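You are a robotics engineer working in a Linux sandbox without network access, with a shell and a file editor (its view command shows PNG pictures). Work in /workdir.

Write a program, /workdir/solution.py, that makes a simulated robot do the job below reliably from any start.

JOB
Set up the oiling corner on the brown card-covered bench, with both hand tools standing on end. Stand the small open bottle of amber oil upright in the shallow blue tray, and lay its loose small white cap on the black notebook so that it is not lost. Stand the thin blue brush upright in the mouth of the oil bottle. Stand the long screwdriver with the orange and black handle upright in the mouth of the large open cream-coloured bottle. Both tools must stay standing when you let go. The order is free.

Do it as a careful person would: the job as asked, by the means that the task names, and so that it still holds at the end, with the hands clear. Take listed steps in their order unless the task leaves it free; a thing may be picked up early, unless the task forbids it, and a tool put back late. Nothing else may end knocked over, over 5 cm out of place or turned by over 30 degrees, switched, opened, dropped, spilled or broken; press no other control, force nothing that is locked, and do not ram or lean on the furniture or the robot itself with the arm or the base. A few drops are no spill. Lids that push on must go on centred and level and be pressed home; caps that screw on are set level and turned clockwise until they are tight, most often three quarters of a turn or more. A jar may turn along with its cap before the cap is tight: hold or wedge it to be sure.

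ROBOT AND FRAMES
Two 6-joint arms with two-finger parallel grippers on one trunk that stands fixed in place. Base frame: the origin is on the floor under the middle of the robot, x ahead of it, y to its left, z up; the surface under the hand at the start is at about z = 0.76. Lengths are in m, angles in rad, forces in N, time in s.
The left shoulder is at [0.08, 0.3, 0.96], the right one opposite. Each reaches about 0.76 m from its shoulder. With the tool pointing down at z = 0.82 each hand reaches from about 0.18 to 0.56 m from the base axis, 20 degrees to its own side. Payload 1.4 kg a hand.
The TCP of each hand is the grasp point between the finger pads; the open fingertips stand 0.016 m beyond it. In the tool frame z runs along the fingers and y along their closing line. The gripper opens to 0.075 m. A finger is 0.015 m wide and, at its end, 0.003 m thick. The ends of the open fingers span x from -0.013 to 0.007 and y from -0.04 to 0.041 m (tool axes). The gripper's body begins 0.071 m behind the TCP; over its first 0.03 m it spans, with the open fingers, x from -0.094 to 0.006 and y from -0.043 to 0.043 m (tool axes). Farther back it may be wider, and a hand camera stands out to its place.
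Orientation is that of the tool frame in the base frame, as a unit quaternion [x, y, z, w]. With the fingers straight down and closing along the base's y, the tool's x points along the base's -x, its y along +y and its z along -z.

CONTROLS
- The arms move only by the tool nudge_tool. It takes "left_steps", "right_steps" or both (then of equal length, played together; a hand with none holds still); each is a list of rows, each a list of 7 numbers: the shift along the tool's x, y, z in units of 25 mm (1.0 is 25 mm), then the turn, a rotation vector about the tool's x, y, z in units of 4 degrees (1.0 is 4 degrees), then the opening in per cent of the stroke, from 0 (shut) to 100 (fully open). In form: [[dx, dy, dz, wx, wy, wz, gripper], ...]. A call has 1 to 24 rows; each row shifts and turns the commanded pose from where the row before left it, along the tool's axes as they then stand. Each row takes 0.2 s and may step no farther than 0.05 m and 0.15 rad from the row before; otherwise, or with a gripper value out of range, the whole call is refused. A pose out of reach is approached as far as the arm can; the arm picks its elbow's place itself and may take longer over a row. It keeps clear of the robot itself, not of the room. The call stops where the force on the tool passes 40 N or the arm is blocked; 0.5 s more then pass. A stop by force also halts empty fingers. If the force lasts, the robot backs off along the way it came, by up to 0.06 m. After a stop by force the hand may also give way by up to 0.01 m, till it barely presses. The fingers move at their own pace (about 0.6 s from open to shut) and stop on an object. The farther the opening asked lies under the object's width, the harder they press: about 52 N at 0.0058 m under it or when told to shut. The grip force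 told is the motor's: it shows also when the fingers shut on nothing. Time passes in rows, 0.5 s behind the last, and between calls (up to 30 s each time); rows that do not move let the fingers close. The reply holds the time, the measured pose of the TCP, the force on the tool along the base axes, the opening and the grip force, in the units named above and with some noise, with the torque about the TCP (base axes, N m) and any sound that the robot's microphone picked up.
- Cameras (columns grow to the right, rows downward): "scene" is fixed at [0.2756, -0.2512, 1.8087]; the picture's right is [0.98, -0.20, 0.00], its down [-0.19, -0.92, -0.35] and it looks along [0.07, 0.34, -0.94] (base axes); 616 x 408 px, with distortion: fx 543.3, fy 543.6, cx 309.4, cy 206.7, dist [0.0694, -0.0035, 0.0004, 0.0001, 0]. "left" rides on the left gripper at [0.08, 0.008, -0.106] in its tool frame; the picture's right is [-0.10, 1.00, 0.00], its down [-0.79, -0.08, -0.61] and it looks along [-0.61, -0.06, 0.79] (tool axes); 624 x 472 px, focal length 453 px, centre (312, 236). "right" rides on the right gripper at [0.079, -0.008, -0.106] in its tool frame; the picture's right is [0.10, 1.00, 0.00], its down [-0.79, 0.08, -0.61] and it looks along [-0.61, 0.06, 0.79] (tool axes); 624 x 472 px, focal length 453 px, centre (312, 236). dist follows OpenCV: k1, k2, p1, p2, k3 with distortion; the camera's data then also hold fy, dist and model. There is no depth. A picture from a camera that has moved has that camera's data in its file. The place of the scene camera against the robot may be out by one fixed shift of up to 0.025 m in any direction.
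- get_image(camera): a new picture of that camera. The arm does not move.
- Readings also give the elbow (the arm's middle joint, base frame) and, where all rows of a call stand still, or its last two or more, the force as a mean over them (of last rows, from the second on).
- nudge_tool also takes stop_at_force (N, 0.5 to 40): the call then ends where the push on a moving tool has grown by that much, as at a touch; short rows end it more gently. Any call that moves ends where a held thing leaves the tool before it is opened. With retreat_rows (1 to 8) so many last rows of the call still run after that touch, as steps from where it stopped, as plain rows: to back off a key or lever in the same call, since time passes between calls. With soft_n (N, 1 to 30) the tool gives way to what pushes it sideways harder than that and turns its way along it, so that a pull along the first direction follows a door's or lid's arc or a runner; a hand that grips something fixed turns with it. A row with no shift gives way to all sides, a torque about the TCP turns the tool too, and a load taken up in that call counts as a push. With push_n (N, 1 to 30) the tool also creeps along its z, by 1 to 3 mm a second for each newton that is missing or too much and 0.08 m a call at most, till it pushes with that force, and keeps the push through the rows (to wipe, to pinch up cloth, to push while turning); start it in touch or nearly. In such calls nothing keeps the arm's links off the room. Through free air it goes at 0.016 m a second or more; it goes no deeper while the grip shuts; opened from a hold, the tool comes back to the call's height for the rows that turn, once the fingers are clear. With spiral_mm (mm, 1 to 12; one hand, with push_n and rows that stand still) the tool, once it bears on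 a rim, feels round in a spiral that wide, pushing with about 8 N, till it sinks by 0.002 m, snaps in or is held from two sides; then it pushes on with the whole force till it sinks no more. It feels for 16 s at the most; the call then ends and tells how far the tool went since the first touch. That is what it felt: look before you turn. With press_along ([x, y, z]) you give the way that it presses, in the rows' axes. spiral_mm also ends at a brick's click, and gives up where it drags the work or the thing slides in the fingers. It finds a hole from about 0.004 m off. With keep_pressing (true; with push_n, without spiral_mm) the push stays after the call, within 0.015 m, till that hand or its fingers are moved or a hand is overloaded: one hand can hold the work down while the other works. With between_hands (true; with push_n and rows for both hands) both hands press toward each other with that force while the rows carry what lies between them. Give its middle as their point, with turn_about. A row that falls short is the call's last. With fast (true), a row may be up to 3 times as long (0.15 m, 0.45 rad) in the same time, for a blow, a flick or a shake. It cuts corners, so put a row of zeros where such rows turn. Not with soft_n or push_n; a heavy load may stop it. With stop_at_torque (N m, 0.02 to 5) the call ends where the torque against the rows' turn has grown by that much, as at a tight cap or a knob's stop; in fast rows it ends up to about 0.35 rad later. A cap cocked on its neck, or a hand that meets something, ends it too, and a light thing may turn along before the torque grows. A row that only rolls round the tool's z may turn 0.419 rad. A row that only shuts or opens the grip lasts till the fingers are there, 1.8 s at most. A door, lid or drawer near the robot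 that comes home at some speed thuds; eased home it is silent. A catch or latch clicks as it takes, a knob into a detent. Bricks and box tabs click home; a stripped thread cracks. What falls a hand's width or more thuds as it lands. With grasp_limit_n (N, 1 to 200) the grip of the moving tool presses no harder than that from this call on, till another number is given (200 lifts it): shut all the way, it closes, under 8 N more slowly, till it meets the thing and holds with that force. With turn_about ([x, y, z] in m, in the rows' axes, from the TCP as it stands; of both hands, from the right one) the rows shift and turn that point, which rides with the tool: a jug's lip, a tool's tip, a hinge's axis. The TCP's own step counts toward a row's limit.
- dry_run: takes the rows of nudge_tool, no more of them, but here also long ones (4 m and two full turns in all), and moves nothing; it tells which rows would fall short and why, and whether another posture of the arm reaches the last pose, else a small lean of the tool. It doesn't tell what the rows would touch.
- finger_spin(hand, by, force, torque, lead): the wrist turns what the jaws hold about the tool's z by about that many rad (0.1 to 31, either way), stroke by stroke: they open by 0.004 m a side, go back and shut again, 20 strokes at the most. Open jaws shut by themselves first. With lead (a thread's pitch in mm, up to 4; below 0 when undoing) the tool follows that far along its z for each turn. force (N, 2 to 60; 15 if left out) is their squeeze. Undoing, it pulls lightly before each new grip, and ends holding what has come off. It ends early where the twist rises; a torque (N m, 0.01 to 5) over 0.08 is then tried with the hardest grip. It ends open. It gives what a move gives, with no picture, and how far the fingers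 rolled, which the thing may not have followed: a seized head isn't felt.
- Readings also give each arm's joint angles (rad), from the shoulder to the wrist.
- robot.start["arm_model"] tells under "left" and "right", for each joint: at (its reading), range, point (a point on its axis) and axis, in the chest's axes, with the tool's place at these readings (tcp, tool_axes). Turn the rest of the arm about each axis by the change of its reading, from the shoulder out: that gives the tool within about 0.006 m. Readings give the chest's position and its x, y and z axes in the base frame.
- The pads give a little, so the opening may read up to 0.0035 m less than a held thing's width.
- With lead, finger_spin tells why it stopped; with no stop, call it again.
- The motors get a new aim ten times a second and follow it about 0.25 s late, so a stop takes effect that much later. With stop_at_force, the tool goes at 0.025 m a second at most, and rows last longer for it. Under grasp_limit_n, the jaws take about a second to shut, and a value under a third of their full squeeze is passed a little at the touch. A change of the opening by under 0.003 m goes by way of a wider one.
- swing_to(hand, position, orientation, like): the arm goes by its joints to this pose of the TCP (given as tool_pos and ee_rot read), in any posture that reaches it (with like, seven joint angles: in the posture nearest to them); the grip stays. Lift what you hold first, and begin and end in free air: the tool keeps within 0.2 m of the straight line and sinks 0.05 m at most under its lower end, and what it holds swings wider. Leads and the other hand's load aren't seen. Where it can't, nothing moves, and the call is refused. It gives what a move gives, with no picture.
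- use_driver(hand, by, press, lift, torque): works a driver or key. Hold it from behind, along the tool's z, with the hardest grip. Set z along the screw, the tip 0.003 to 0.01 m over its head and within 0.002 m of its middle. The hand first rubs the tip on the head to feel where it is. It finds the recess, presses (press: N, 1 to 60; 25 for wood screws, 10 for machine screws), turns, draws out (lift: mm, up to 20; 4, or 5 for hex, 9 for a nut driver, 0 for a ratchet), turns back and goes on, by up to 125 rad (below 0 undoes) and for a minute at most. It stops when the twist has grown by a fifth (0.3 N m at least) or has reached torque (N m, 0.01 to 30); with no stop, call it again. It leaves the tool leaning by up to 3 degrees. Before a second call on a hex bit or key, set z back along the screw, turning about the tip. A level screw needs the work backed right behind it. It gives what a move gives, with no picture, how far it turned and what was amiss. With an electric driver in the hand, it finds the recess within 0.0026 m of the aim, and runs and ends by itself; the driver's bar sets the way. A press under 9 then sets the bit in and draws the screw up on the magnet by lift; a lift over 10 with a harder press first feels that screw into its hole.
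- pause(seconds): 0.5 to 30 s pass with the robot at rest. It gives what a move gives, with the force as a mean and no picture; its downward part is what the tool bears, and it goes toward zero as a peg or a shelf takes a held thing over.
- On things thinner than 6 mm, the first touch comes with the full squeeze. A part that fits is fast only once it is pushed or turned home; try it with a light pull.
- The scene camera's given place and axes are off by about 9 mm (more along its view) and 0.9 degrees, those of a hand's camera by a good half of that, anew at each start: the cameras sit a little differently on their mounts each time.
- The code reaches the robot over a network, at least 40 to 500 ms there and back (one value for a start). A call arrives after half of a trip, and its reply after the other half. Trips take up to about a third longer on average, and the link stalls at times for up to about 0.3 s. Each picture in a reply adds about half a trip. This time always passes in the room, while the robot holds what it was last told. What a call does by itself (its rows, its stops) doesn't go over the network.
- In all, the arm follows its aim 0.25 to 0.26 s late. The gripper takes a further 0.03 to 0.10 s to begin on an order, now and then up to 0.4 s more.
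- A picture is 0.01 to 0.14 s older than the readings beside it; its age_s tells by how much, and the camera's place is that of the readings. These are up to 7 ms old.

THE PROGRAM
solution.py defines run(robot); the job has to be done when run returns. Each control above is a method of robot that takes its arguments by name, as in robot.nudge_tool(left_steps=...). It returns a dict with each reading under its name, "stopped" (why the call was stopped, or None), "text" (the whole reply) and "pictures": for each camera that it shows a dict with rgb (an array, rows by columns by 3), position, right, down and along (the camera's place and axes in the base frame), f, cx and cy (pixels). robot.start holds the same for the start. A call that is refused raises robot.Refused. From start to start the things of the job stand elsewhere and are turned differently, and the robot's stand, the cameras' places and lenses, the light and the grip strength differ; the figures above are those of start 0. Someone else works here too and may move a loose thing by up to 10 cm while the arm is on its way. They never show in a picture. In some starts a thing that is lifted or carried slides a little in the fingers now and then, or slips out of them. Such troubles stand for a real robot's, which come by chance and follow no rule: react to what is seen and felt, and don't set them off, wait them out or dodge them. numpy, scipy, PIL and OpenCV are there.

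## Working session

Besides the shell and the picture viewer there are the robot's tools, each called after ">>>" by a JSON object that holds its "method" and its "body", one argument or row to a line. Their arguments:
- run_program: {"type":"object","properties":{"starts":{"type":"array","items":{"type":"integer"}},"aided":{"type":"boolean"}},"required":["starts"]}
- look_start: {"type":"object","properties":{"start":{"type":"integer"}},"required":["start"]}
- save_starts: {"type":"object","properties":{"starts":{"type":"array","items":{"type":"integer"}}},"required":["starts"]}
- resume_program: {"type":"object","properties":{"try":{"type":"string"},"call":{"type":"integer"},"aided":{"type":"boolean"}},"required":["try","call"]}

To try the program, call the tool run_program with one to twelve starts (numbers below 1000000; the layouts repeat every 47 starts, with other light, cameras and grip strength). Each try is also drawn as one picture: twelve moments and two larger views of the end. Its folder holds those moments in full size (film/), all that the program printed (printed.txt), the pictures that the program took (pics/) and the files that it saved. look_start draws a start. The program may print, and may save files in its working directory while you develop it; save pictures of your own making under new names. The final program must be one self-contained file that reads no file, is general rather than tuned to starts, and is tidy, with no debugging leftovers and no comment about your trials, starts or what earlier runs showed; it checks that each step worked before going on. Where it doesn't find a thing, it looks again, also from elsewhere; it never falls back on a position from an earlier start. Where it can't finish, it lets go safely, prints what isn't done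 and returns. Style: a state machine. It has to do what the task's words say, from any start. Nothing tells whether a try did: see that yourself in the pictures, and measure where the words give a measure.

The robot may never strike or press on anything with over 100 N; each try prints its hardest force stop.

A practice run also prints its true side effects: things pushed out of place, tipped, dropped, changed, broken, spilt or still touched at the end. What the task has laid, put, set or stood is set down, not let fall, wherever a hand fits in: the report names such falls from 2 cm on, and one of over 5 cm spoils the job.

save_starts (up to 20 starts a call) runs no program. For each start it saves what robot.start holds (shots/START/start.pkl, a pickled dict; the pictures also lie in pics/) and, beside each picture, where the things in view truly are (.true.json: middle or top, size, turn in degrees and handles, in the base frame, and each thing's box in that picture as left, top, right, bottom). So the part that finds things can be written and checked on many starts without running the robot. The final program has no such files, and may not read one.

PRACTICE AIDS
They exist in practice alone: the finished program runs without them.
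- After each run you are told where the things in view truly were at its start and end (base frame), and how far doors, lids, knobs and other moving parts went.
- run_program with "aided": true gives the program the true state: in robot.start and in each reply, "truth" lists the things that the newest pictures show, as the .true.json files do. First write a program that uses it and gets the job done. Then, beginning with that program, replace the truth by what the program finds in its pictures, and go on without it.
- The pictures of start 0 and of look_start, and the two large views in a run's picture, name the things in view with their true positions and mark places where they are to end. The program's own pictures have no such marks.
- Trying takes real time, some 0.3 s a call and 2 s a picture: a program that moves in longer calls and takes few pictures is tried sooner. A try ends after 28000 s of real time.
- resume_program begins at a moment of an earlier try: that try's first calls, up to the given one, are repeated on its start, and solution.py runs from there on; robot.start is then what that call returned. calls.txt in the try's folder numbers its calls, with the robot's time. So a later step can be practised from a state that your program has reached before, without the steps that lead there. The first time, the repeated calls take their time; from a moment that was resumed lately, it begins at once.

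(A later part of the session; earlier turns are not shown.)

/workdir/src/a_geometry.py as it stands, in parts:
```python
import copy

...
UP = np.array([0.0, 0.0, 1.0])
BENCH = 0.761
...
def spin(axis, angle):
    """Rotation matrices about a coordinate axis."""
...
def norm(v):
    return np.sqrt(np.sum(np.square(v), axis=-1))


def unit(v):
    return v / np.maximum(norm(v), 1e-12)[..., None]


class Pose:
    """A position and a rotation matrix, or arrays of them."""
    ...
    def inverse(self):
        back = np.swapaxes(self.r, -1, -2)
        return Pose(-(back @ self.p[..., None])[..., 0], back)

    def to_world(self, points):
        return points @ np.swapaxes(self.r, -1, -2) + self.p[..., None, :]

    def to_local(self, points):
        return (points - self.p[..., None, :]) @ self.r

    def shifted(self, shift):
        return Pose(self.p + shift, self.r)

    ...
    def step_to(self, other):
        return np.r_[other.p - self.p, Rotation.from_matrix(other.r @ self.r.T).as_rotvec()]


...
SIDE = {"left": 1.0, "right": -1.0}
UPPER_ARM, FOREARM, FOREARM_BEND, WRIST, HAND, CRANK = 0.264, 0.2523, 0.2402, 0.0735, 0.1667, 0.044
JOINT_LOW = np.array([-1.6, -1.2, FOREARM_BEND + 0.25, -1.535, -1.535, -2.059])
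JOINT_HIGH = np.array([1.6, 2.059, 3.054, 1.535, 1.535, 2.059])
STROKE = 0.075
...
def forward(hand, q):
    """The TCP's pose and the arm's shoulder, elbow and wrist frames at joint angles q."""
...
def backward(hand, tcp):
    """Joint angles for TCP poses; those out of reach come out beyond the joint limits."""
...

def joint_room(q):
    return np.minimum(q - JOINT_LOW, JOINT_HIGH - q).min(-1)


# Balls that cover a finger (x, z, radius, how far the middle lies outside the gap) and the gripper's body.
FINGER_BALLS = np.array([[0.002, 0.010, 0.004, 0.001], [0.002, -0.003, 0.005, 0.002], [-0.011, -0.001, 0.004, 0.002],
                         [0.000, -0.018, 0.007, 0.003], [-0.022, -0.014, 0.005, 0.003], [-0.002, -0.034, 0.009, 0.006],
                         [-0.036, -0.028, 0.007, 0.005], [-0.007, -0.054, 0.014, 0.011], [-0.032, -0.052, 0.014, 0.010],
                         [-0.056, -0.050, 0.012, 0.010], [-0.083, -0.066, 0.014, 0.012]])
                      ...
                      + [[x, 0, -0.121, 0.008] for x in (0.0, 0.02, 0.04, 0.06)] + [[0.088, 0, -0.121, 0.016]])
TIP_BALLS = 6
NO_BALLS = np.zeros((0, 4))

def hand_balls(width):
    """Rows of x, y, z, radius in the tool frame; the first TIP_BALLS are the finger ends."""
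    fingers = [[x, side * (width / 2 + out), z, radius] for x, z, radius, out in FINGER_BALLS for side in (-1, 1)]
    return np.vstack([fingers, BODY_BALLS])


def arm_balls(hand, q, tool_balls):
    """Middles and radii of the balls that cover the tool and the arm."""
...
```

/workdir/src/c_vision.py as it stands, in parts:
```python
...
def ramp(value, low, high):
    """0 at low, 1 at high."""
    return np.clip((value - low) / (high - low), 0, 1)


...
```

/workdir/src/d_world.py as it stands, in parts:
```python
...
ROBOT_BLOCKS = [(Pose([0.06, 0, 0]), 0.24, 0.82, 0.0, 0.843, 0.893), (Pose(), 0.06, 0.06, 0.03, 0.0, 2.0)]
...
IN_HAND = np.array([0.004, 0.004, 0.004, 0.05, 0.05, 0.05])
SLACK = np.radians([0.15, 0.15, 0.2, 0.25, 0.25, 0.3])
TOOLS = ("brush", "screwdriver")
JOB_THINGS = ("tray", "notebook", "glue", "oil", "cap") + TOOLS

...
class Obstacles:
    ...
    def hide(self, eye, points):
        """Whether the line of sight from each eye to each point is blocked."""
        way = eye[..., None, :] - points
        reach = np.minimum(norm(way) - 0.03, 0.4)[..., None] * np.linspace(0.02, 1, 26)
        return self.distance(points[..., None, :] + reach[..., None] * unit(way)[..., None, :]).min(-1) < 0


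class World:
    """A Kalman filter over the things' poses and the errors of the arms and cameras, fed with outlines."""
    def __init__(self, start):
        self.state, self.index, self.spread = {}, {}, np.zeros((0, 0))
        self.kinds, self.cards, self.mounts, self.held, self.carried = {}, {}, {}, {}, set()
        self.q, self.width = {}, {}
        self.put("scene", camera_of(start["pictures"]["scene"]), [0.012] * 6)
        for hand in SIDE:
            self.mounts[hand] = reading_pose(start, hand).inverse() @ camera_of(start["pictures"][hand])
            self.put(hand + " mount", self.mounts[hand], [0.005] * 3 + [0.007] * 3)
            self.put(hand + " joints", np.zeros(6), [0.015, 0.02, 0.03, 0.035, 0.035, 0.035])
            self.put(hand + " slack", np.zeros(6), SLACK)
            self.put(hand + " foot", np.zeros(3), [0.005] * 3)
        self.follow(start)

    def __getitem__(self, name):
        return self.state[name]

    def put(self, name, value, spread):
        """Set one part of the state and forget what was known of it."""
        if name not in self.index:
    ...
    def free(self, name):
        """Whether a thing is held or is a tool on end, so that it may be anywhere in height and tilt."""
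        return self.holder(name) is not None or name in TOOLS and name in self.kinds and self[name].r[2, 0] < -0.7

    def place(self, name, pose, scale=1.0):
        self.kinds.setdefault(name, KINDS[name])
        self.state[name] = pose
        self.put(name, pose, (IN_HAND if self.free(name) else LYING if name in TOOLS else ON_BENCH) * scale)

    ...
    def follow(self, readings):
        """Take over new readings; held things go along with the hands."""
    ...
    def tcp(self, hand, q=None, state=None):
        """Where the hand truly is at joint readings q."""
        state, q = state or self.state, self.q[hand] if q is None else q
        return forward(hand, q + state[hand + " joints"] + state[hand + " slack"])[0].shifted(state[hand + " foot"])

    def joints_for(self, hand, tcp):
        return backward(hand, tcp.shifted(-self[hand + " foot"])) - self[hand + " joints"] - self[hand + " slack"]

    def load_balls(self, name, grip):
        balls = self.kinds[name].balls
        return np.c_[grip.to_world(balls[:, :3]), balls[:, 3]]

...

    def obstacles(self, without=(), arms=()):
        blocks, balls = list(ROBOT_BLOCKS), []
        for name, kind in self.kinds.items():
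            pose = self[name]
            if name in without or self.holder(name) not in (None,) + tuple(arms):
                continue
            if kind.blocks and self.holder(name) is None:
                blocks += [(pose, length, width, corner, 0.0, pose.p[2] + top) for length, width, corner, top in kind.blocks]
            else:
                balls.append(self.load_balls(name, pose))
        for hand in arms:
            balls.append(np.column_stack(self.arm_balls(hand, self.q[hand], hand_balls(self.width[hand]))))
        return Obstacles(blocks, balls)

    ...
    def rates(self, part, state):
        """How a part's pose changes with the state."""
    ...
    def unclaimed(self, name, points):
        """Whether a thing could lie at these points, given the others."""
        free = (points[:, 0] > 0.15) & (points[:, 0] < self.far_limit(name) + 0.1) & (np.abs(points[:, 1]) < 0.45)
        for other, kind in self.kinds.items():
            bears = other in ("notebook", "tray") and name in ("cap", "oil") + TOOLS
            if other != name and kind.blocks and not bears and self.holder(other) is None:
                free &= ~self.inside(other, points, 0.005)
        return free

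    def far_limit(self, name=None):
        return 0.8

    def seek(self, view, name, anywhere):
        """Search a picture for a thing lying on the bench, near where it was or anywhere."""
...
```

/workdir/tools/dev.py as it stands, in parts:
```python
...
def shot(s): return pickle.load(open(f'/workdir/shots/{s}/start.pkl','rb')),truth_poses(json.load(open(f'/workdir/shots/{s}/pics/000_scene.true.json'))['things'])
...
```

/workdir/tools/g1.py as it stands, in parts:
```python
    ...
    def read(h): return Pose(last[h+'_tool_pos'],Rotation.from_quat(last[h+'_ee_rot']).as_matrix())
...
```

View /workdir/viz/fr.png

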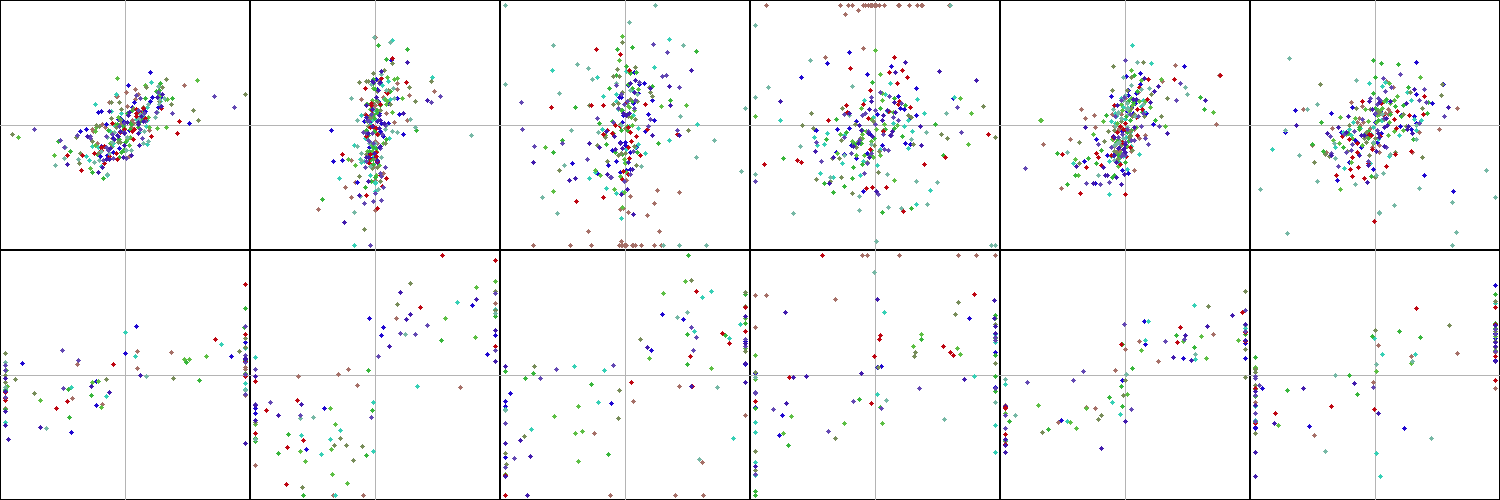

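```bash
cd /workdir; export OMP_NUM_THREADS=1 OPENBLAS_NUM_THREADS=1
python - <<'E'
import re
p='src/a_geometry.py'; s=open(p).read()
s=s.replace("JOINT_LOW = np.array([-1.6, -1.2,","JOINT_LOW = np.array([-1.6, -0.5,")
s=s.replace('''def joint_room(q):
    return np.minimum(q - JOINT_LOW, JOINT_HIGH - q).min(-1)
''','''def joint_room(q):
    """About how far the joints are from their limits, and from bringing the wrist over the arm's foot."""
    out = (0.02 + UPPER_ARM * np.sin(q[..., 1]) + FOREARM * np.sin(q[..., 1] + q[..., 2] - FOREARM_BEND)
           + WRIST * np.sin(q[..., 1:4].sum(-1)))
    return np.minimum(np.minimum(q - JOINT_LOW, JOINT_HIGH - q).min(-1), 4 * (out - 0.13))
''')
s=s.replace('''TIP_BALLS = 6
''','''TIP_BALLS, ALL_FINGER_BALLS = 6, 2 * len(FINGER_BALLS)
''')
open(p,'w').write(s)
p='src/d_world.py'; s=open(p).read()
s=s.replace('''            self.put(hand + " foot", np.zeros(3), [0.005] * 3)
        self.follow(start)
''','''            self.put(hand + " foot", np.zeros(3), [0.005] * 3)
            # Over the bench the joints' errors show in the hand's attitude, but hardly in its position.
            self.q[hand] = backward(hand, Pose([0.4, 0.3 * SIDE[hand], 0.885], spin(1, np.pi)))
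            foot, joints, mix = self.index[hand + " foot"], self.index[hand + " joints"], np.eye(len(self.spread))
            mix[np.ix_(foot, joints)] = -self.rates(hand + " fingers", self.state)[:3, joints]
            self.spread = mix @ self.spread @ mix.T
        self.follow(start)
''')
s=s.replace('''        self.q, self.width = {}, {}
''','''        self.q, self.width, self.depth = {}, {}, 0.0
''')
s=s.replace('''        self.put(name, pose, (IN_HAND if''','''        if name in JOB_THINGS and not self.free(name):
            self.depth = max(self.depth, pose.p[0] + 0.095)
        self.put(name, pose, (IN_HAND if''')
s=s.replace('''        blocks, balls = list(ROBOT_BLOCKS), []
''','''        """What the arms must keep clear of. They stay out of the unknown room behind the things of the job."""
        blocks, balls = ROBOT_BLOCKS + [(Pose([max(self.depth, 0.62) + 0.5, 0, 0]), 1.0, 3.0, 0.0, 0.0, 2.0)], []
''')
s=s.replace('''(points[:, 0] < self.far_limit(name) + 0.1)''','''(points[:, 0] < 0.82)''')
s=s.replace('''    def far_limit(self, name=None):
        return 0.8

''','')
open(p,'w').write(s)
E
cat > src/e_planning.py <<'E'

# ---------------------------------------------------------------- planning

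AZIMUTHS = np.radians(np.arange(0, 360, 7.5))
FINGER_CORNERS = np.array([[0.0072, 0, 0.016], [-0.004, 0, 0.016], [-0.0296, 0, -0.012]])
PINCH = np.array([-0.001, 0, 0.008])
APPROACH = 0.06
NOSE_DOWN = spin(1, np.pi / 2)

# Where the fingertips go on each thing (along its axis, and for a tool how far past it), its width there,
# the opening to come with, the squeeze, and how little that hold is liked.
Hold = collections.namedtuple("Hold", "along past width opening squeeze dislike")
HOLDS = {
    "cap": [Hold(0.003, 0, 0.028, 0.056, 20, 0)],
    "oil": [Hold(0.036, 0, 0.052, STROKE, 30, 0), Hold(0.085, 0, 0.022, 0.05, 30, 0.3)],
    "glue": [Hold(0.149, 0, 0.039, 0.066, 50, 0)],
    "brush": [Hold(BRUSH_END + 0.011, 0.0045, 0.009, 0.034, 200, 0)],
    "screwdriver": [Hold(-0.05, 0.0125, 0.032, 0.058, 200, 0)],
}

# One way to take a thing: grips(...)[choice] with that hand and hold, coming from the TCP's position plus away.
Take = collections.namedtuple("Take", "hand name hold choice away")


def other(hand):
    return "left" if hand == "right" else "right"


def grips(name, pose, hold):
    """TCP poses that hold a thing, and how little each is liked."""
    if name in TOOLS:
        axis, standing = pose.r[:, 0], pose.r[2, 0] < -0.7
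        across = unit(np.cross(np.cross(axis, [1, 0, 0] if standing else -UP), axis))
        roll, slant, sign = (a.ravel()[:, None] for a in np.meshgrid(
            AZIMUTHS[::2] if standing else [0, -0.15, 0.15], np.radians(np.arange(45, 116, 5)), [1, -1]))
        inward = across * np.cos(roll) + np.cross(axis, across) * np.sin(roll)
        z, x = axis * np.cos(slant) + inward * np.sin(slant), sign * (axis * np.sin(slant) - inward * np.cos(slant))
        r, point = np.stack([x, np.cross(z, x), z], -1), pose.p + axis * hold.along
        dislike = (2 * np.abs(roll) * (not standing) + 0.25 * np.abs(slant - 1.4))[:, 0]
    else:
        azimuth, tilt = (a.ravel() for a in np.meshgrid(AZIMUTHS, np.radians(np.arange(-20, 81, 10))))
        r, point, inward = spin(2, azimuth) @ spin(1, np.pi - tilt), pose.p + UP * hold.along, -UP[None]
        dislike = 0.15 * np.abs(tilt - 0.3)
    deepest = (Pose(np.zeros(3), r).to_world(FINGER_CORNERS - PINCH) * inward[:, None]).sum(-1).max(-1)
    return Pose(point - r @ PINCH + inward * (hold.past - deepest)[:, None], r), dislike + hold.dislike


def turned_all_round(points, r):
    return Pose(np.repeat(points, len(AZIMUTHS), 0), np.tile(spin(2, AZIMUTHS) @ r, (len(points), 1, 1)))


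def straightened(name, r):
    """The nearest attitude in which a thing stands upright, a tool with its tip down."""
    own = -r[:, 0] if name in TOOLS else r[:, 2]
    about = np.cross(own, UP)
    return Rotation.from_rotvec(unit(about) * np.arctan2(norm(about), own @ UP)).as_matrix() @ r


class Goal:
    """Where a thing may be let go: poses relative to its support, and from how high it is lowered there."""

    def __init__(self, support, poses, drop, dislike=0.0, on_end=False):
        self.support, self.poses, self.drop, self.dislike, self.on_end = support, poses, drop, dislike, on_end

    def placed(self, world):
        return self.poses if self.support is None else world[self.support] @ self.poses


def goal_in(support, spots, height, r, drop):
    poses = turned_all_round(np.c_[spots, np.full(len(spots), height)], r)
    return Goal(support, poses, drop, 8 * norm(poses.p[:, :2]), r is NOSE_DOWN)


GOALS = {
    "cap": goal_in("notebook", [(0, 0), (0.03, 0), (-0.03, 0), (0, 0.05), (0, -0.05)], NOTEBOOK_TOP, np.eye(3), 0.035),
    "oil": goal_in("tray", [(0, 0), (0.015, 0), (-0.015, 0)], TRAY_FLOOR, np.eye(3), 0.035),
    "brush": goal_in("oil", [(0, 0)], 0.01 + BRUSH_TIP, NOSE_DOWN, OIL_MOUTH + 0.008),
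    "screwdriver": goal_in("glue", [(0, 0)], GLUE_MOUTH - 0.002, NOSE_DOWN, DRIVER_TIP + 0.02),
}


class Planner:
    """Finds grips, places, viewpoints and routes for one hand, in the world as it is known now."""

    def __init__(self, world, hand, reserved=NO_BALLS):
        self.world, self.hand, self.reserved = world, hand, reserved
        self.random = np.random.default_rng(len(world.cards) + int(1e4 * norm(world.q[hand])))

    def obstacles(self, without=()):
        return self.world.obstacles(without, [other(self.hand)], self.reserved)

    def gap(self, q, balls, obstacles, close=False):
        """The arm's least distance from anything. In close work the fingers need less, and may touch the bench."""
        middles, radii = self.world.arm_balls(self.hand, q, balls)
        heights = middles[..., 2] - BENCH
        heights[..., :TIP_BALLS * close] = 1
        gaps = np.minimum(obstacles.distance(middles), heights) - radii
        gaps[..., :ALL_FINGER_BALLS * close] *= 2.5
        return gaps.min(-1)

    def ease(self, tcps, ways, opening, obstacles):
        """How freely the hand moves from each TCP pose along its way: up to 1, below 0 if it can't."""
        ease, ways = np.ones(len(tcps.p)), np.broadcast_to(ways, tcps.p.shape)
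        for share in np.linspace(0, 1, 2 + int(norm(ways).max(initial=0) / 0.035)):
            k = np.flatnonzero(ease > 0)
            q = self.world.joints_for(self.hand, tcps[k].shifted(share * ways[k]))
            ease[k] = np.minimum(ease[k], (joint_room(q) - 0.03) / 0.15)
            k, q = k[ease[k] > 0], q[ease[k] > 0]
            ease[k] = np.minimum(ease[k], (self.gap(q, hand_balls(opening), obstacles, True) - 0.003) / 0.015)
        return ease

    def way_out(self, tcps, opening, obstacles, upward):
        """The easier of the ways between each TCP pose and free air: its ease, and the way."""
        ways = APPROACH * np.array([unit(UP * share - tcps.r[..., 2] * (1 - share)) for share in upward])
        eases = np.array([self.ease(tcps, way, opening, obstacles) - 0.02 * k for k, way in enumerate(ways)])
        return eases.max(0), ways[eases.argmax(0), np.arange(len(tcps.p))]

    def ease_of_placing(self, name, hold, tcps, goal):
        obstacles = self.obstacles([name])
        ease = self.ease(tcps, UP * goal.drop, hold.width, obstacles)
        k = np.flatnonzero(ease > 0)
        ease[k] = np.minimum(ease[k], self.way_back(name, hold, tcps[k], goal)[0])
        return ease

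    def way_back(self, name, hold, tcps, goal):
        upward = (0, 0.3) if name == "screwdriver" and goal.on_end else (0, 0.5, 1)
        return self.way_out(tcps, hold.opening, self.obstacles([name]), upward)

    def takes(self, name, goal):
        """Ways to take a thing such that it can be let go at the goal: merit, take, and the thing's end pose."""
        pose, ends, found = self.world[name], goal.placed(self.world), []
        for hold in HOLDS[name]:
            tcps, dislike = grips(name, pose, hold)
            ease, aways = self.way_out(tcps, hold.opening, self.obstacles(), (0, 0.5, 1))
            ease = np.minimum(ease, self.ease(tcps, UP * self.lift(name), hold.width, self.obstacles([name])))
            for k in np.argsort(dislike - ease)[:60]:
                if ease[k] > 0:
                    merits = self.merits(name, hold, tcps[k].inverse() @ pose, goal, tcps[k], ease[k]) - dislike[k]
                    if merits.max() > -np.inf:
                        found.append((merits.max(), Take(self.hand, name, hold, k, aways[k]), ends[merits.argmax()]))
        return sorted(found, key=lambda item: -item[0])

    def merits(self, name, hold, grip, goal, origin, limit=1.0):
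        """How good each pose of the goal is for a hand with this grip that comes from the origin."""
        tcps = goal.placed(self.world) @ grip.inverse()
        ease = self.ease_of_placing(name, hold, tcps, goal)
        travel = norm(self.world.joints_for(self.hand, tcps) - self.world.joints_for(self.hand, origin))
        merits = 1.5 * np.minimum(ease, limit) + 0.25 * (ease + limit) - 0.06 * travel - goal.dislike
        return np.where(ease > 0, merits, -np.inf)

    def lift(self, name):
        """How far a thing is raised straight up before it is carried off."""
        return GOALS[name].drop if self.world.free(name) and name in TOOLS else 0.04 if name in TOOLS else 0.025

    def route(self, start, end, balls, obstacles, joints=lambda way: way, scale=0.35, low=0.0):
        """Joint angles along a clear way between two points of some space, bent through two more; or None."""
        def joints_along(vias, count):
            corners = np.concatenate([np.broadcast_to(start, vias[..., :1, :].shape), vias,
                                      np.broadcast_to(end, vias[..., :1, :].shape)], -2)
            at = np.linspace(0, 3, 3 * count + 1)
            return joints(np.array([np.interp(at, range(4), row) for row in np.eye(4)]).T @ corners)

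        def cost(vias):
            q = joints_along(vias, 9)
            steps, gaps = norm(np.diff(q, axis=-2)), self.gap(q, balls, obstacles)
            faults = 40 * ramp(gaps, 0.03, -0.17) + 400 * np.maximum(least - gaps, 0) + 30 * np.maximum(0.1 - joint_room(q), 0)
            faults += low * (forward(self.hand, q)[0].p[..., 2] - BENCH)
            return (steps * (1 + faults[..., 1:] + faults[..., :-1]) + 3 * steps ** 2).sum(-1)

        ends = joints(np.array([start, end]))
        least = min(self.gap(ends, balls, obstacles).min() - 0.003, 0.012)
        straight = start + (end - start) * np.array([[1 / 3], [2 / 3]])
        for boldness in (0.0, 1.0, 2.0, 1.0):
            best, spread = straight[None], np.full(straight.shape, boldness) * scale
            for _ in range(9 if boldness else 0):
                tried = np.vstack([best, best.mean(0) + spread * self.random.standard_normal((90,) + straight.shape)])
                best = tried[np.argsort(cost(tried))[:10]]
                spread = 0.8 * best.std(0) + 0.25 * spread
            q = joints_along(best[0], 30)
            gaps = self.gap(q, balls, obstacles)
            roomy = boldness or gaps.min() > min(gaps[0], gaps[-1], 0.03) - 0.001 and np.median(gaps) > 0.025
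            if (roomy and gaps.min() > least - 0.002 and joint_room(q).min() > min(joint_room(ends).min(), 0.04) - 0.01
                    and norm(np.diff(q, axis=0)).max() < 0.2):
                return q
        return None

    def free_route(self, start, end, balls):
        return self.route(start, end, balls, self.obstacles())

    def carrying_route(self, name, hold, grip, start, end):
        """A low route for a held thing between two of its poses; a bottle stays upright."""
        balls, obstacles = np.vstack([hand_balls(hold.width), self.world.load_balls(name, grip)]), self.obstacles([name])
        if name not in ("oil", "glue"):
            ends = (self.world.joints_for(self.hand, pose @ grip.inverse()) for pose in (start, end))
            return self.route(*ends, balls, obstacles, low=2.0)

        def joints(way):
            return self.world.joints_for(self.hand, Pose(way[..., :3], spin(2, way[..., 3]) @ start.r) @ grip.inverse())

        return self.route(np.r_[start.p, 0], np.r_[end.p, start.step_to(end)[5]], balls, obstacles, joints,
                          np.array([0.05, 0.05, 0.04, 0.3]), low=6.0)

    def viewpoints(self, points, elevations, earlier=(), without=()):
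        """Joint angles from which the hand's camera sees the points, best first, unlike the earlier (q, way) views."""
        count, middle, uniform = 20000, points.mean(0), self.random.uniform
        azimuth, elevation, distance = uniform(0, 2 * np.pi, count), uniform(*elevations, count), uniform(0.14, 0.4, count)
        r = spin(2, azimuth) @ spin(1, np.pi / 2 + elevation)
        aside = spin(2, uniform(0, 2 * np.pi, count)) @ spin(1, uniform(-0.1, 0.1, count)) @ spin(0, uniform(-0.28, 0, count))
        cameras = Pose(middle - r[..., 2] * distance[:, None], r @ aside)
        q = self.world.joints_for(self.hand, cameras @ self.world[self.hand + " mount"].inverse())
        local = cameras.to_local(points)
        u, v = np.abs(local[..., 0] / local[..., 2]), local[..., 1] / local[..., 2]
        in_sight = (v > -0.45) & ((u < 0.58) & (v < -0.18) | (u < 0.17) & (v < 0.33))
        k = np.flatnonzero((joint_room(q) > 0.08) & in_sight.all(-1))[:1200]
        gaps = self.gap(q[k], hand_balls(STROKE), self.obstacles())
        k, gaps = k[gaps > 0.03], gaps[gaps > 0.03]
        hidden = self.world.obstacles(without, [other(self.hand)]).hide(cameras.p[k], points).mean(-1)
        merit = 5 * np.minimum(gaps, 0.06) - 4 * hidden - 3 * distance[k] - 0.1 * norm(q[k] - self.world.q[self.hand])
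        if earlier:
            merit += np.min([1.5 * np.minimum(norm(r[k, :, 2] - way), 0.9) + 0.3 * np.minimum(norm(q[k] - old), 2)
                             for old, way in earlier], 0)
        return [(q[i], r[i, :, 2]) for i in k[np.argsort(-merit)[:4]]]
E
sed -i 's/^import copy/import collections\nimport copy/' src/a_geometry.py
python - <<'E'
p='/workdir/src/d_world.py'; s=open(p).read()
s=s.replace("def obstacles(self, without=(), arms=()):","def obstacles(self, without=(), arms=(), reserved=NO_BALLS):")
s=s.replace("1.0, 3.0, 0.0, 0.0, 2.0)], []","1.0, 3.0, 0.0, 0.0, 2.0)], [reserved]")
open(p,'w').write(s)
E
cat > tools/t_plan.py <<'E'
exec(open('/workdir/tools/dev.py').read())
def world_of(s):
    st,T=shot(s); W=World(st)
    for n in KINDS:
        if n in T: W.place(n,T[n])
    for h in SIDE: W.q[h]=backward(h,Pose([.22,.5*SIDE[h],1.03],spin(2,.9*SIDE[h])@spin(1,np.pi)))
    return W,T
if __name__=='__main__':
  for s in eval(sys.argv[1]):
    W,T=world_of(s); line='%2d'%s; t0=time.time()
    for n in('cap','oil','brush','screwdriver'):
        g=GOALS[n]; c=sorted(sum((Planner(W,h).takes(n,g) for h in SIDE),[]),key=lambda x:-x[0]); txt=' none'; end=g.placed(W)[0]
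        for i,(m,t,e) in enumerate(c[:6]):
            P=Planner(W,t.hand); tcp=grips(n,W[n],t.hold)[0][t.choice]; G=tcp.inverse()@W[n]
            r1=P.free_route(W.q[t.hand],W.joints_for(t.hand,tcp.shifted(t.away)),hand_balls(t.hold.opening))
            r2=P.carrying_route(n,t.hold,G,W[n].shifted(UP*P.lift(n)),e.shifted(UP*g.drop)) if r1 is not None else None
            txt=' noroute%d'%(r1 is None)
            if r2 is not None:
                txt=' %s#%d %.2f w%d t%3d z%d'%(t.hand[0],i,m,t.hold.width*1e3,np.degrees(np.arccos(-tcp.r[2,2])),1e3*((W.tcp(t.hand,r2)@G).p[:,2].max()-BENCH)); end=e; break
        line+=' | '+n[:3]+txt; W.place(n,end)
    print(line,'%.0fs'%(time.time()-t0),flush=True)
E
cd tools; python t_plan.py "range(0,20)" > /tmp/o1.txt 2>&1 & python t_plan.py "range(20,39)" > /tmp/o2.txt 2>&1; wait; cat /tmp/o1.txt /tmp/o2.txt
```

```text
 0 | cap l#0 1.79 w28 t 29 z48 | oil r#0 1.76 w52 t 59 z181 | bru r#0 1.76 w9 t 35 z239 | scr l#0 1.86 w32 t  4 z339 6s
 1 | cap l#0 1.79 w28 t 29 z49 | oil r#0 1.70 w52 t 50 z165 | bru none | scr r#0 1.88 w32 t 10 z333 5s
 2 | cap l#0 1.80 w28 t 29 z77 | oil r#0 1.86 w52 t 40 z173 | bru r#0 1.40 w9 t 31 z259 | scr r#0 1.56 w32 t 13 z347 7s
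 3 | cap r#0 1.80 w28 t 29 z72 | oil r#0 1.92 w52 t 29 z147 | bru l#0 1.59 w9 t 30 z271 | scr none 7s
 4 | cap l#0 1.79 w28 t 29 z87 | oil r#0 1.91 w52 t 29 z171 | bru r#0 1.44 w9 t 10 z232 | scr r#0 1.87 w32 t 14 z324 8s
 5 | cap r#0 1.80 w28 t 29 z82 | oil r#0 1.62 w22 t 29 z121 | bru r#0 1.44 w9 t  4 z247 | scr r#0 1.87 w32 t 10 z322 7s
 6 | cap l#0 1.79 w28 t 29 z49 | oil r#0 1.93 w52 t 29 z123 | bru l#0 1.49 w9 t 35 z262 | scr r#0 1.87 w32 t 14 z326 8s
 7 | cap l#0 1.79 w28 t 29 z48 | oil r#0 1.62 w22 t 29 z93 | bru none | scr l#0 1.84 w32 t  4 z333 6s
 8 | cap l#0 1.81 w28 t 29 z99 | oil r#1 0.84 w22 t 70 z165 | bru r#0 1.44 w9 t  4 z260 | scr r#0 1.87 w32 t 10 z334 8s
 9 | cap l#0 1.81 w28 t 29 z100 | oil none | bru r#0 1.72 w9 t 35 z245 | scr l#0 1.82 w32 t  4 z328 5s
10 | cap l#0 1.80 w28 t 29 z83 | oil r#3 1.62 w22 t 29 z96 | bru none | scr r#0 1.87 w32 t 10 z338 10s
11 | cap r#0 1.80 w28 t 29 z79 | oil r#0 1.92 w52 t 29 z191 | bru r#0 1.43 w9 t  4 z252 | scr r#0 1.89 w32 t 10 z334 9s
12 | cap l#0 1.78 w28 t 29 z50 | oil r#0 1.93 w52 t 29 z174 | bru l#0 1.77 w9 t 35 z241 | scr r#0 1.78 w32 t 20 z330 8s
13 | cap l#0 1.81 w28 t 29 z82 | oil r#0 1.88 w52 t 40 z94 | bru l#0 0.22 w9 t 17 z264 | scr r#0 1.84 w32 t 20 z333 7s
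14 | cap l#0 1.78 w28 t 29 z48 | oil none | bru l#0 1.76 w9 t 35 z240 | scr r#0 1.86 w32 t 14 z350 5s
15 | cap l#0 1.79 w28 t 29 z81 | oil r#0 1.89 w52 t 40 z88 | bru r#0 1.72 w9 t 30 z258 | scr r#0 1.89 w32 t 10 z328 7s
16 | cap l#0 1.80 w28 t 29 z82 | oil none | bru l#0 1.78 w9 t 35 z252 | scr l#0 1.87 w32 t  4 z334 6s
17 | cap r#0 1.79 w28 t 29 z83 | oil r#0 1.92 w52 t 29 z158 | bru r#0 1.67 w9 t 35 z228 | scr r#0 1.88 w32 t 10 z354 9s
18 | cap r#0 1.80 w28 t 29 z75 | oil r#0 1.95 w52 t 20 z125 | bru r#0 0.69 w9 t 21 z254 | scr r#0 1.88 w32 t 10 z373 8s
19 | cap r#0 1.80 w28 t 29 z76 | oil r#0 1.45 w22 t 59 z183 | bru r#0 1.77 w9 t 35 z249 | scr r#0 1.57 w32 t 13 z332 7s
20 | cap l#0 1.79 w28 t 29 z47 | oil r#0 1.92 w52 t 29 z182 | bru r#0 1.71 w9 t 30 z250 | scr r#0 1.88 w32 t 10 z322 8s
21 | cap l#0 1.80 w28 t 29 z83 | oil noroute0 | bru r#0 1.73 w9 t 35 z241 | scr r#0 1.89 w32 t 10 z347 13s
22 | cap l#0 1.77 w28 t 29 z113 | oil r#0 1.92 w52 t 29 z181 | bru l#0 0.34 w9 t 10 z314 | scr r#0 1.89 w32 t 10 z342 7s
23 | cap l#0 1.80 w28 t 29 z83 | oil r#0 1.93 w52 t 29 z176 | bru r#0 -0.31 w9 t 13 z247 | scr r#0 1.87 w32 t 14 z328 8s
24 | cap l#0 1.79 w28 t 29 z49 | oil r#0 1.63 w22 t 29 z186 | bru r#0 1.74 w9 t 35 z237 | scr l#0 1.89 w32 t 10 z323 6s
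25 | cap l#0 1.81 w28 t 29 z81 | oil none | bru r#0 1.39 w9 t  4 z248 | scr r#0 1.88 w32 t 10 z295 5s
26 | cap r#0 1.79 w28 t 29 z65 | oil r#0 1.91 w52 t 29 z218 | bru r#0 1.09 w9 t 13 z186 | scr r#0 1.83 w32 t 20 z353 8s
27 | cap r#0 1.80 w28 t 29 z82 | oil none | bru r#0 1.72 w9 t 35 z235 | scr r#0 1.87 w32 t 10 z326 5s
28 | cap l#0 1.81 w28 t 29 z85 | oil r#0 1.55 w22 t 50 z112 | bru l#0 1.74 w9 t 35 z240 | scr r#0 1.86 w32 t 10 z345 6s
29 | cap r#0 1.81 w28 t 29 z67 | oil r#4 0.81 w22 t 50 z177 | bru r#0 1.78 w9 t 35 z245 | scr r#0 1.89 w32 t 10 z362 12s
30 | cap r#0 1.80 w28 t 29 z83 | oil r#0 1.82 w52 t 50 z184 | bru r#0 1.26 w9 t 30 z246 | scr r#0 1.88 w32 t 10 z343 8s
31 | cap l#0 1.78 w28 t 29 z50 | oil r#0 1.93 w52 t 29 z163 | bru none | scr r#0 1.87 w32 t 10 z340 7s
32 | cap r#0 1.80 w28 t 29 z90 | oil r#0 1.90 w52 t 40 z87 | bru r#0 1.78 w9 t 35 z240 | scr r#0 1.88 w32 t 10 z329 7s
33 | cap l#0 1.79 w28 t 29 z47 | oil r#0 1.51 w22 t 70 z134 | bru r#0 1.24 w9 t 30 z186 | scr l#0 1.83 w32 t  4 z307 5s
34 | cap r#0 1.79 w28 t 29 z75 | oil r#0 1.93 w52 t 29 z180 | bru r#0 1.42 w9 t 31 z247 | scr r#0 1.79 w32 t 30 z330 8s
35 | cap r#0 1.80 w28 t 29 z80 | oil r#0 1.85 w52 t 40 z174 | bru r#0 1.72 w9 t 35 z253 | scr r#0 1.88 w32 t 10 z337 8s
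36 | cap l#0 1.80 w28 t 29 z48 | oil none | bru r#0 1.77 w9 t 35 z251 | scr l#0 1.87 w32 t  4 z324 5s
37 | cap l#0 1.80 w28 t 29 z78 | oil r#0 1.22 w22 t 70 z166 | bru l#0 1.75 w9 t 35 z236 | scr r#0 1.87 w32 t 10 z337 6s
38 | cap r#0 1.82 w28 t 29 z81 | oil r#0 1.85 w52 t 29 z193 | bru r#0 1.77 w9 t 35 z262 | scr r#0 1.89 w32 t 10 z343 7s
```

```bash
cd /workdir; export OMP_NUM_THREADS=1 OPENBLAS_NUM_THREADS=1
sed -i 's/np.radians(np.arange(-20, 81, 10))/np.radians(np.arange(-60, 91, 10))/' src/e_planning.py
cat > tools/t_plan2.py <<'E'
__name__='x'; exec(open('/workdir/tools/t_plan.py').read())
def best(W,n,g):
    c=sorted(sum((Planner(W,h).takes(n,g) for h in SIDE),[]),key=lambda x:-x[0]); return c[0][0] if c else -9
for s in eval(sys.argv[1]):
    W,T=world_of(s); W.place('cap',GOALS['cap'].placed(W)[0]); g0=W['glue']; print(s,'glue',g0.p[:2],'%d'%np.degrees(np.arctan2(g0.r[1,0],g0.r[0,0])),'oil',W['oil'].p[:2],'tray',W['tray'].p[:2],'direct %.2f'%best(W,'oil',GOALS['oil'])); o=[]
    for a in range(0,360,45):
        P=g0.shifted(spin(2,np.radians(a))[:,0]*.04); W.place('glue',g0); b=W.load_balls('glue',P); gap=(W.obstacles(['glue']).distance(b[:,:3])-b[:,3]).min()
        if gap<.003: o.append('%d:x'%a); continue
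        m2=best(W,'glue',Goal(None,Pose(P.p[None],P.r[None]),.012)); W.place('glue',P); o.append('%d:%.2f/%.2f'%(a,best(W,'oil',GOALS['oil']),m2))
    print('   ',*o,flush=True)
E
cd tools; python t_plan2.py "(8,9,14,16,21)" > /tmp/o1.txt 2>&1 & python t_plan2.py "(25,27,29,36,37)" > /tmp/o2.txt 2>&1; wait; cat /tmp/o1.txt /tmp/o2.txt
```

```text
8 glue [ 0.597 -0.287] 37 oil [ 0.696 -0.242] tray [ 0.52 -0.09] direct 0.91
    0:x 45:x 90:0.37/1.96 135:1.46/1.94 180:x 225:x 270:1.55/1.96 315:1.53/1.92
9 glue [ 0.6   -0.181] 106 oil [ 0.697 -0.148] tray [0.52 0.01] direct -9.00
    0:x 45:x 90:-9.00/1.46 135:1.10/1.71 180:x 225:1.56/1.77 270:1.54/1.62 315:0.83/1.54
14 glue [ 0.552 -0.209] -70 oil [ 0.646 -0.192] tray [ 0.47 -0.04] direct -9.00
    0:x 45:x 90:x 135:1.59/1.78 180:1.81/1.78 225:1.58/1.79 270:1.58/1.78 315:-9.00/1.77
16 glue [ 0.548 -0.149] 1 oil [ 0.646 -0.142] tray [0.47 0.01] direct -9.00
    0:x 45:x 90:x 135:1.83/1.96 180:x 225:x 270:0.85/1.96 315:-9.00/1.95
21 glue [ 0.54  -0.274] 177 oil [ 0.632 -0.257] tray [ 0.47 -0.09] direct 1.02
    0:x 45:x 90:1.50/1.95 135:1.60/1.94 180:x 225:x 270:1.60/1.95 315:-0.05/1.94
25 glue [ 0.589 -0.225] -6 oil [ 0.686 -0.194] tray [ 0.52 -0.04] direct -9.00
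    0:x 45:x 90:-0.32/1.96 135:1.30/1.95 180:x 225:x 270:1.56/1.96 315:1.54/1.95
27 glue [ 0.609 -0.246] -114 oil [ 0.704 -0.207] tray [ 0.52 -0.04] direct -9.00
    0:x 45:x 90:0.39/1.89 135:1.46/1.87 180:x 225:1.55/1.88 270:1.55/1.88 315:1.43/1.77
29 glue [ 0.546 -0.276] 118 oil [ 0.646 -0.242] tray [ 0.47 -0.09] direct 1.58
    0:x 45:x 90:0.62/1.90 135:1.58/1.93 180:x 225:x 270:1.58/1.93 315:1.56/1.93
36 glue [ 0.549 -0.159] 123 oil [ 0.646 -0.142] tray [0.47 0.01] direct -9.00
    0:x 45:x 90:x 135:1.59/1.82 180:x 225:x 270:1.59/1.82 315:-9.00/1.82
37 glue [ 0.545 -0.193] -4 oil [ 0.654 -0.197] tray [ 0.47 -0.04] direct 1.22
    0:x 45:x 90:x 135:1.86/1.94 180:x 225:x 270:1.34/1.94 315:-9.00/1.94
```

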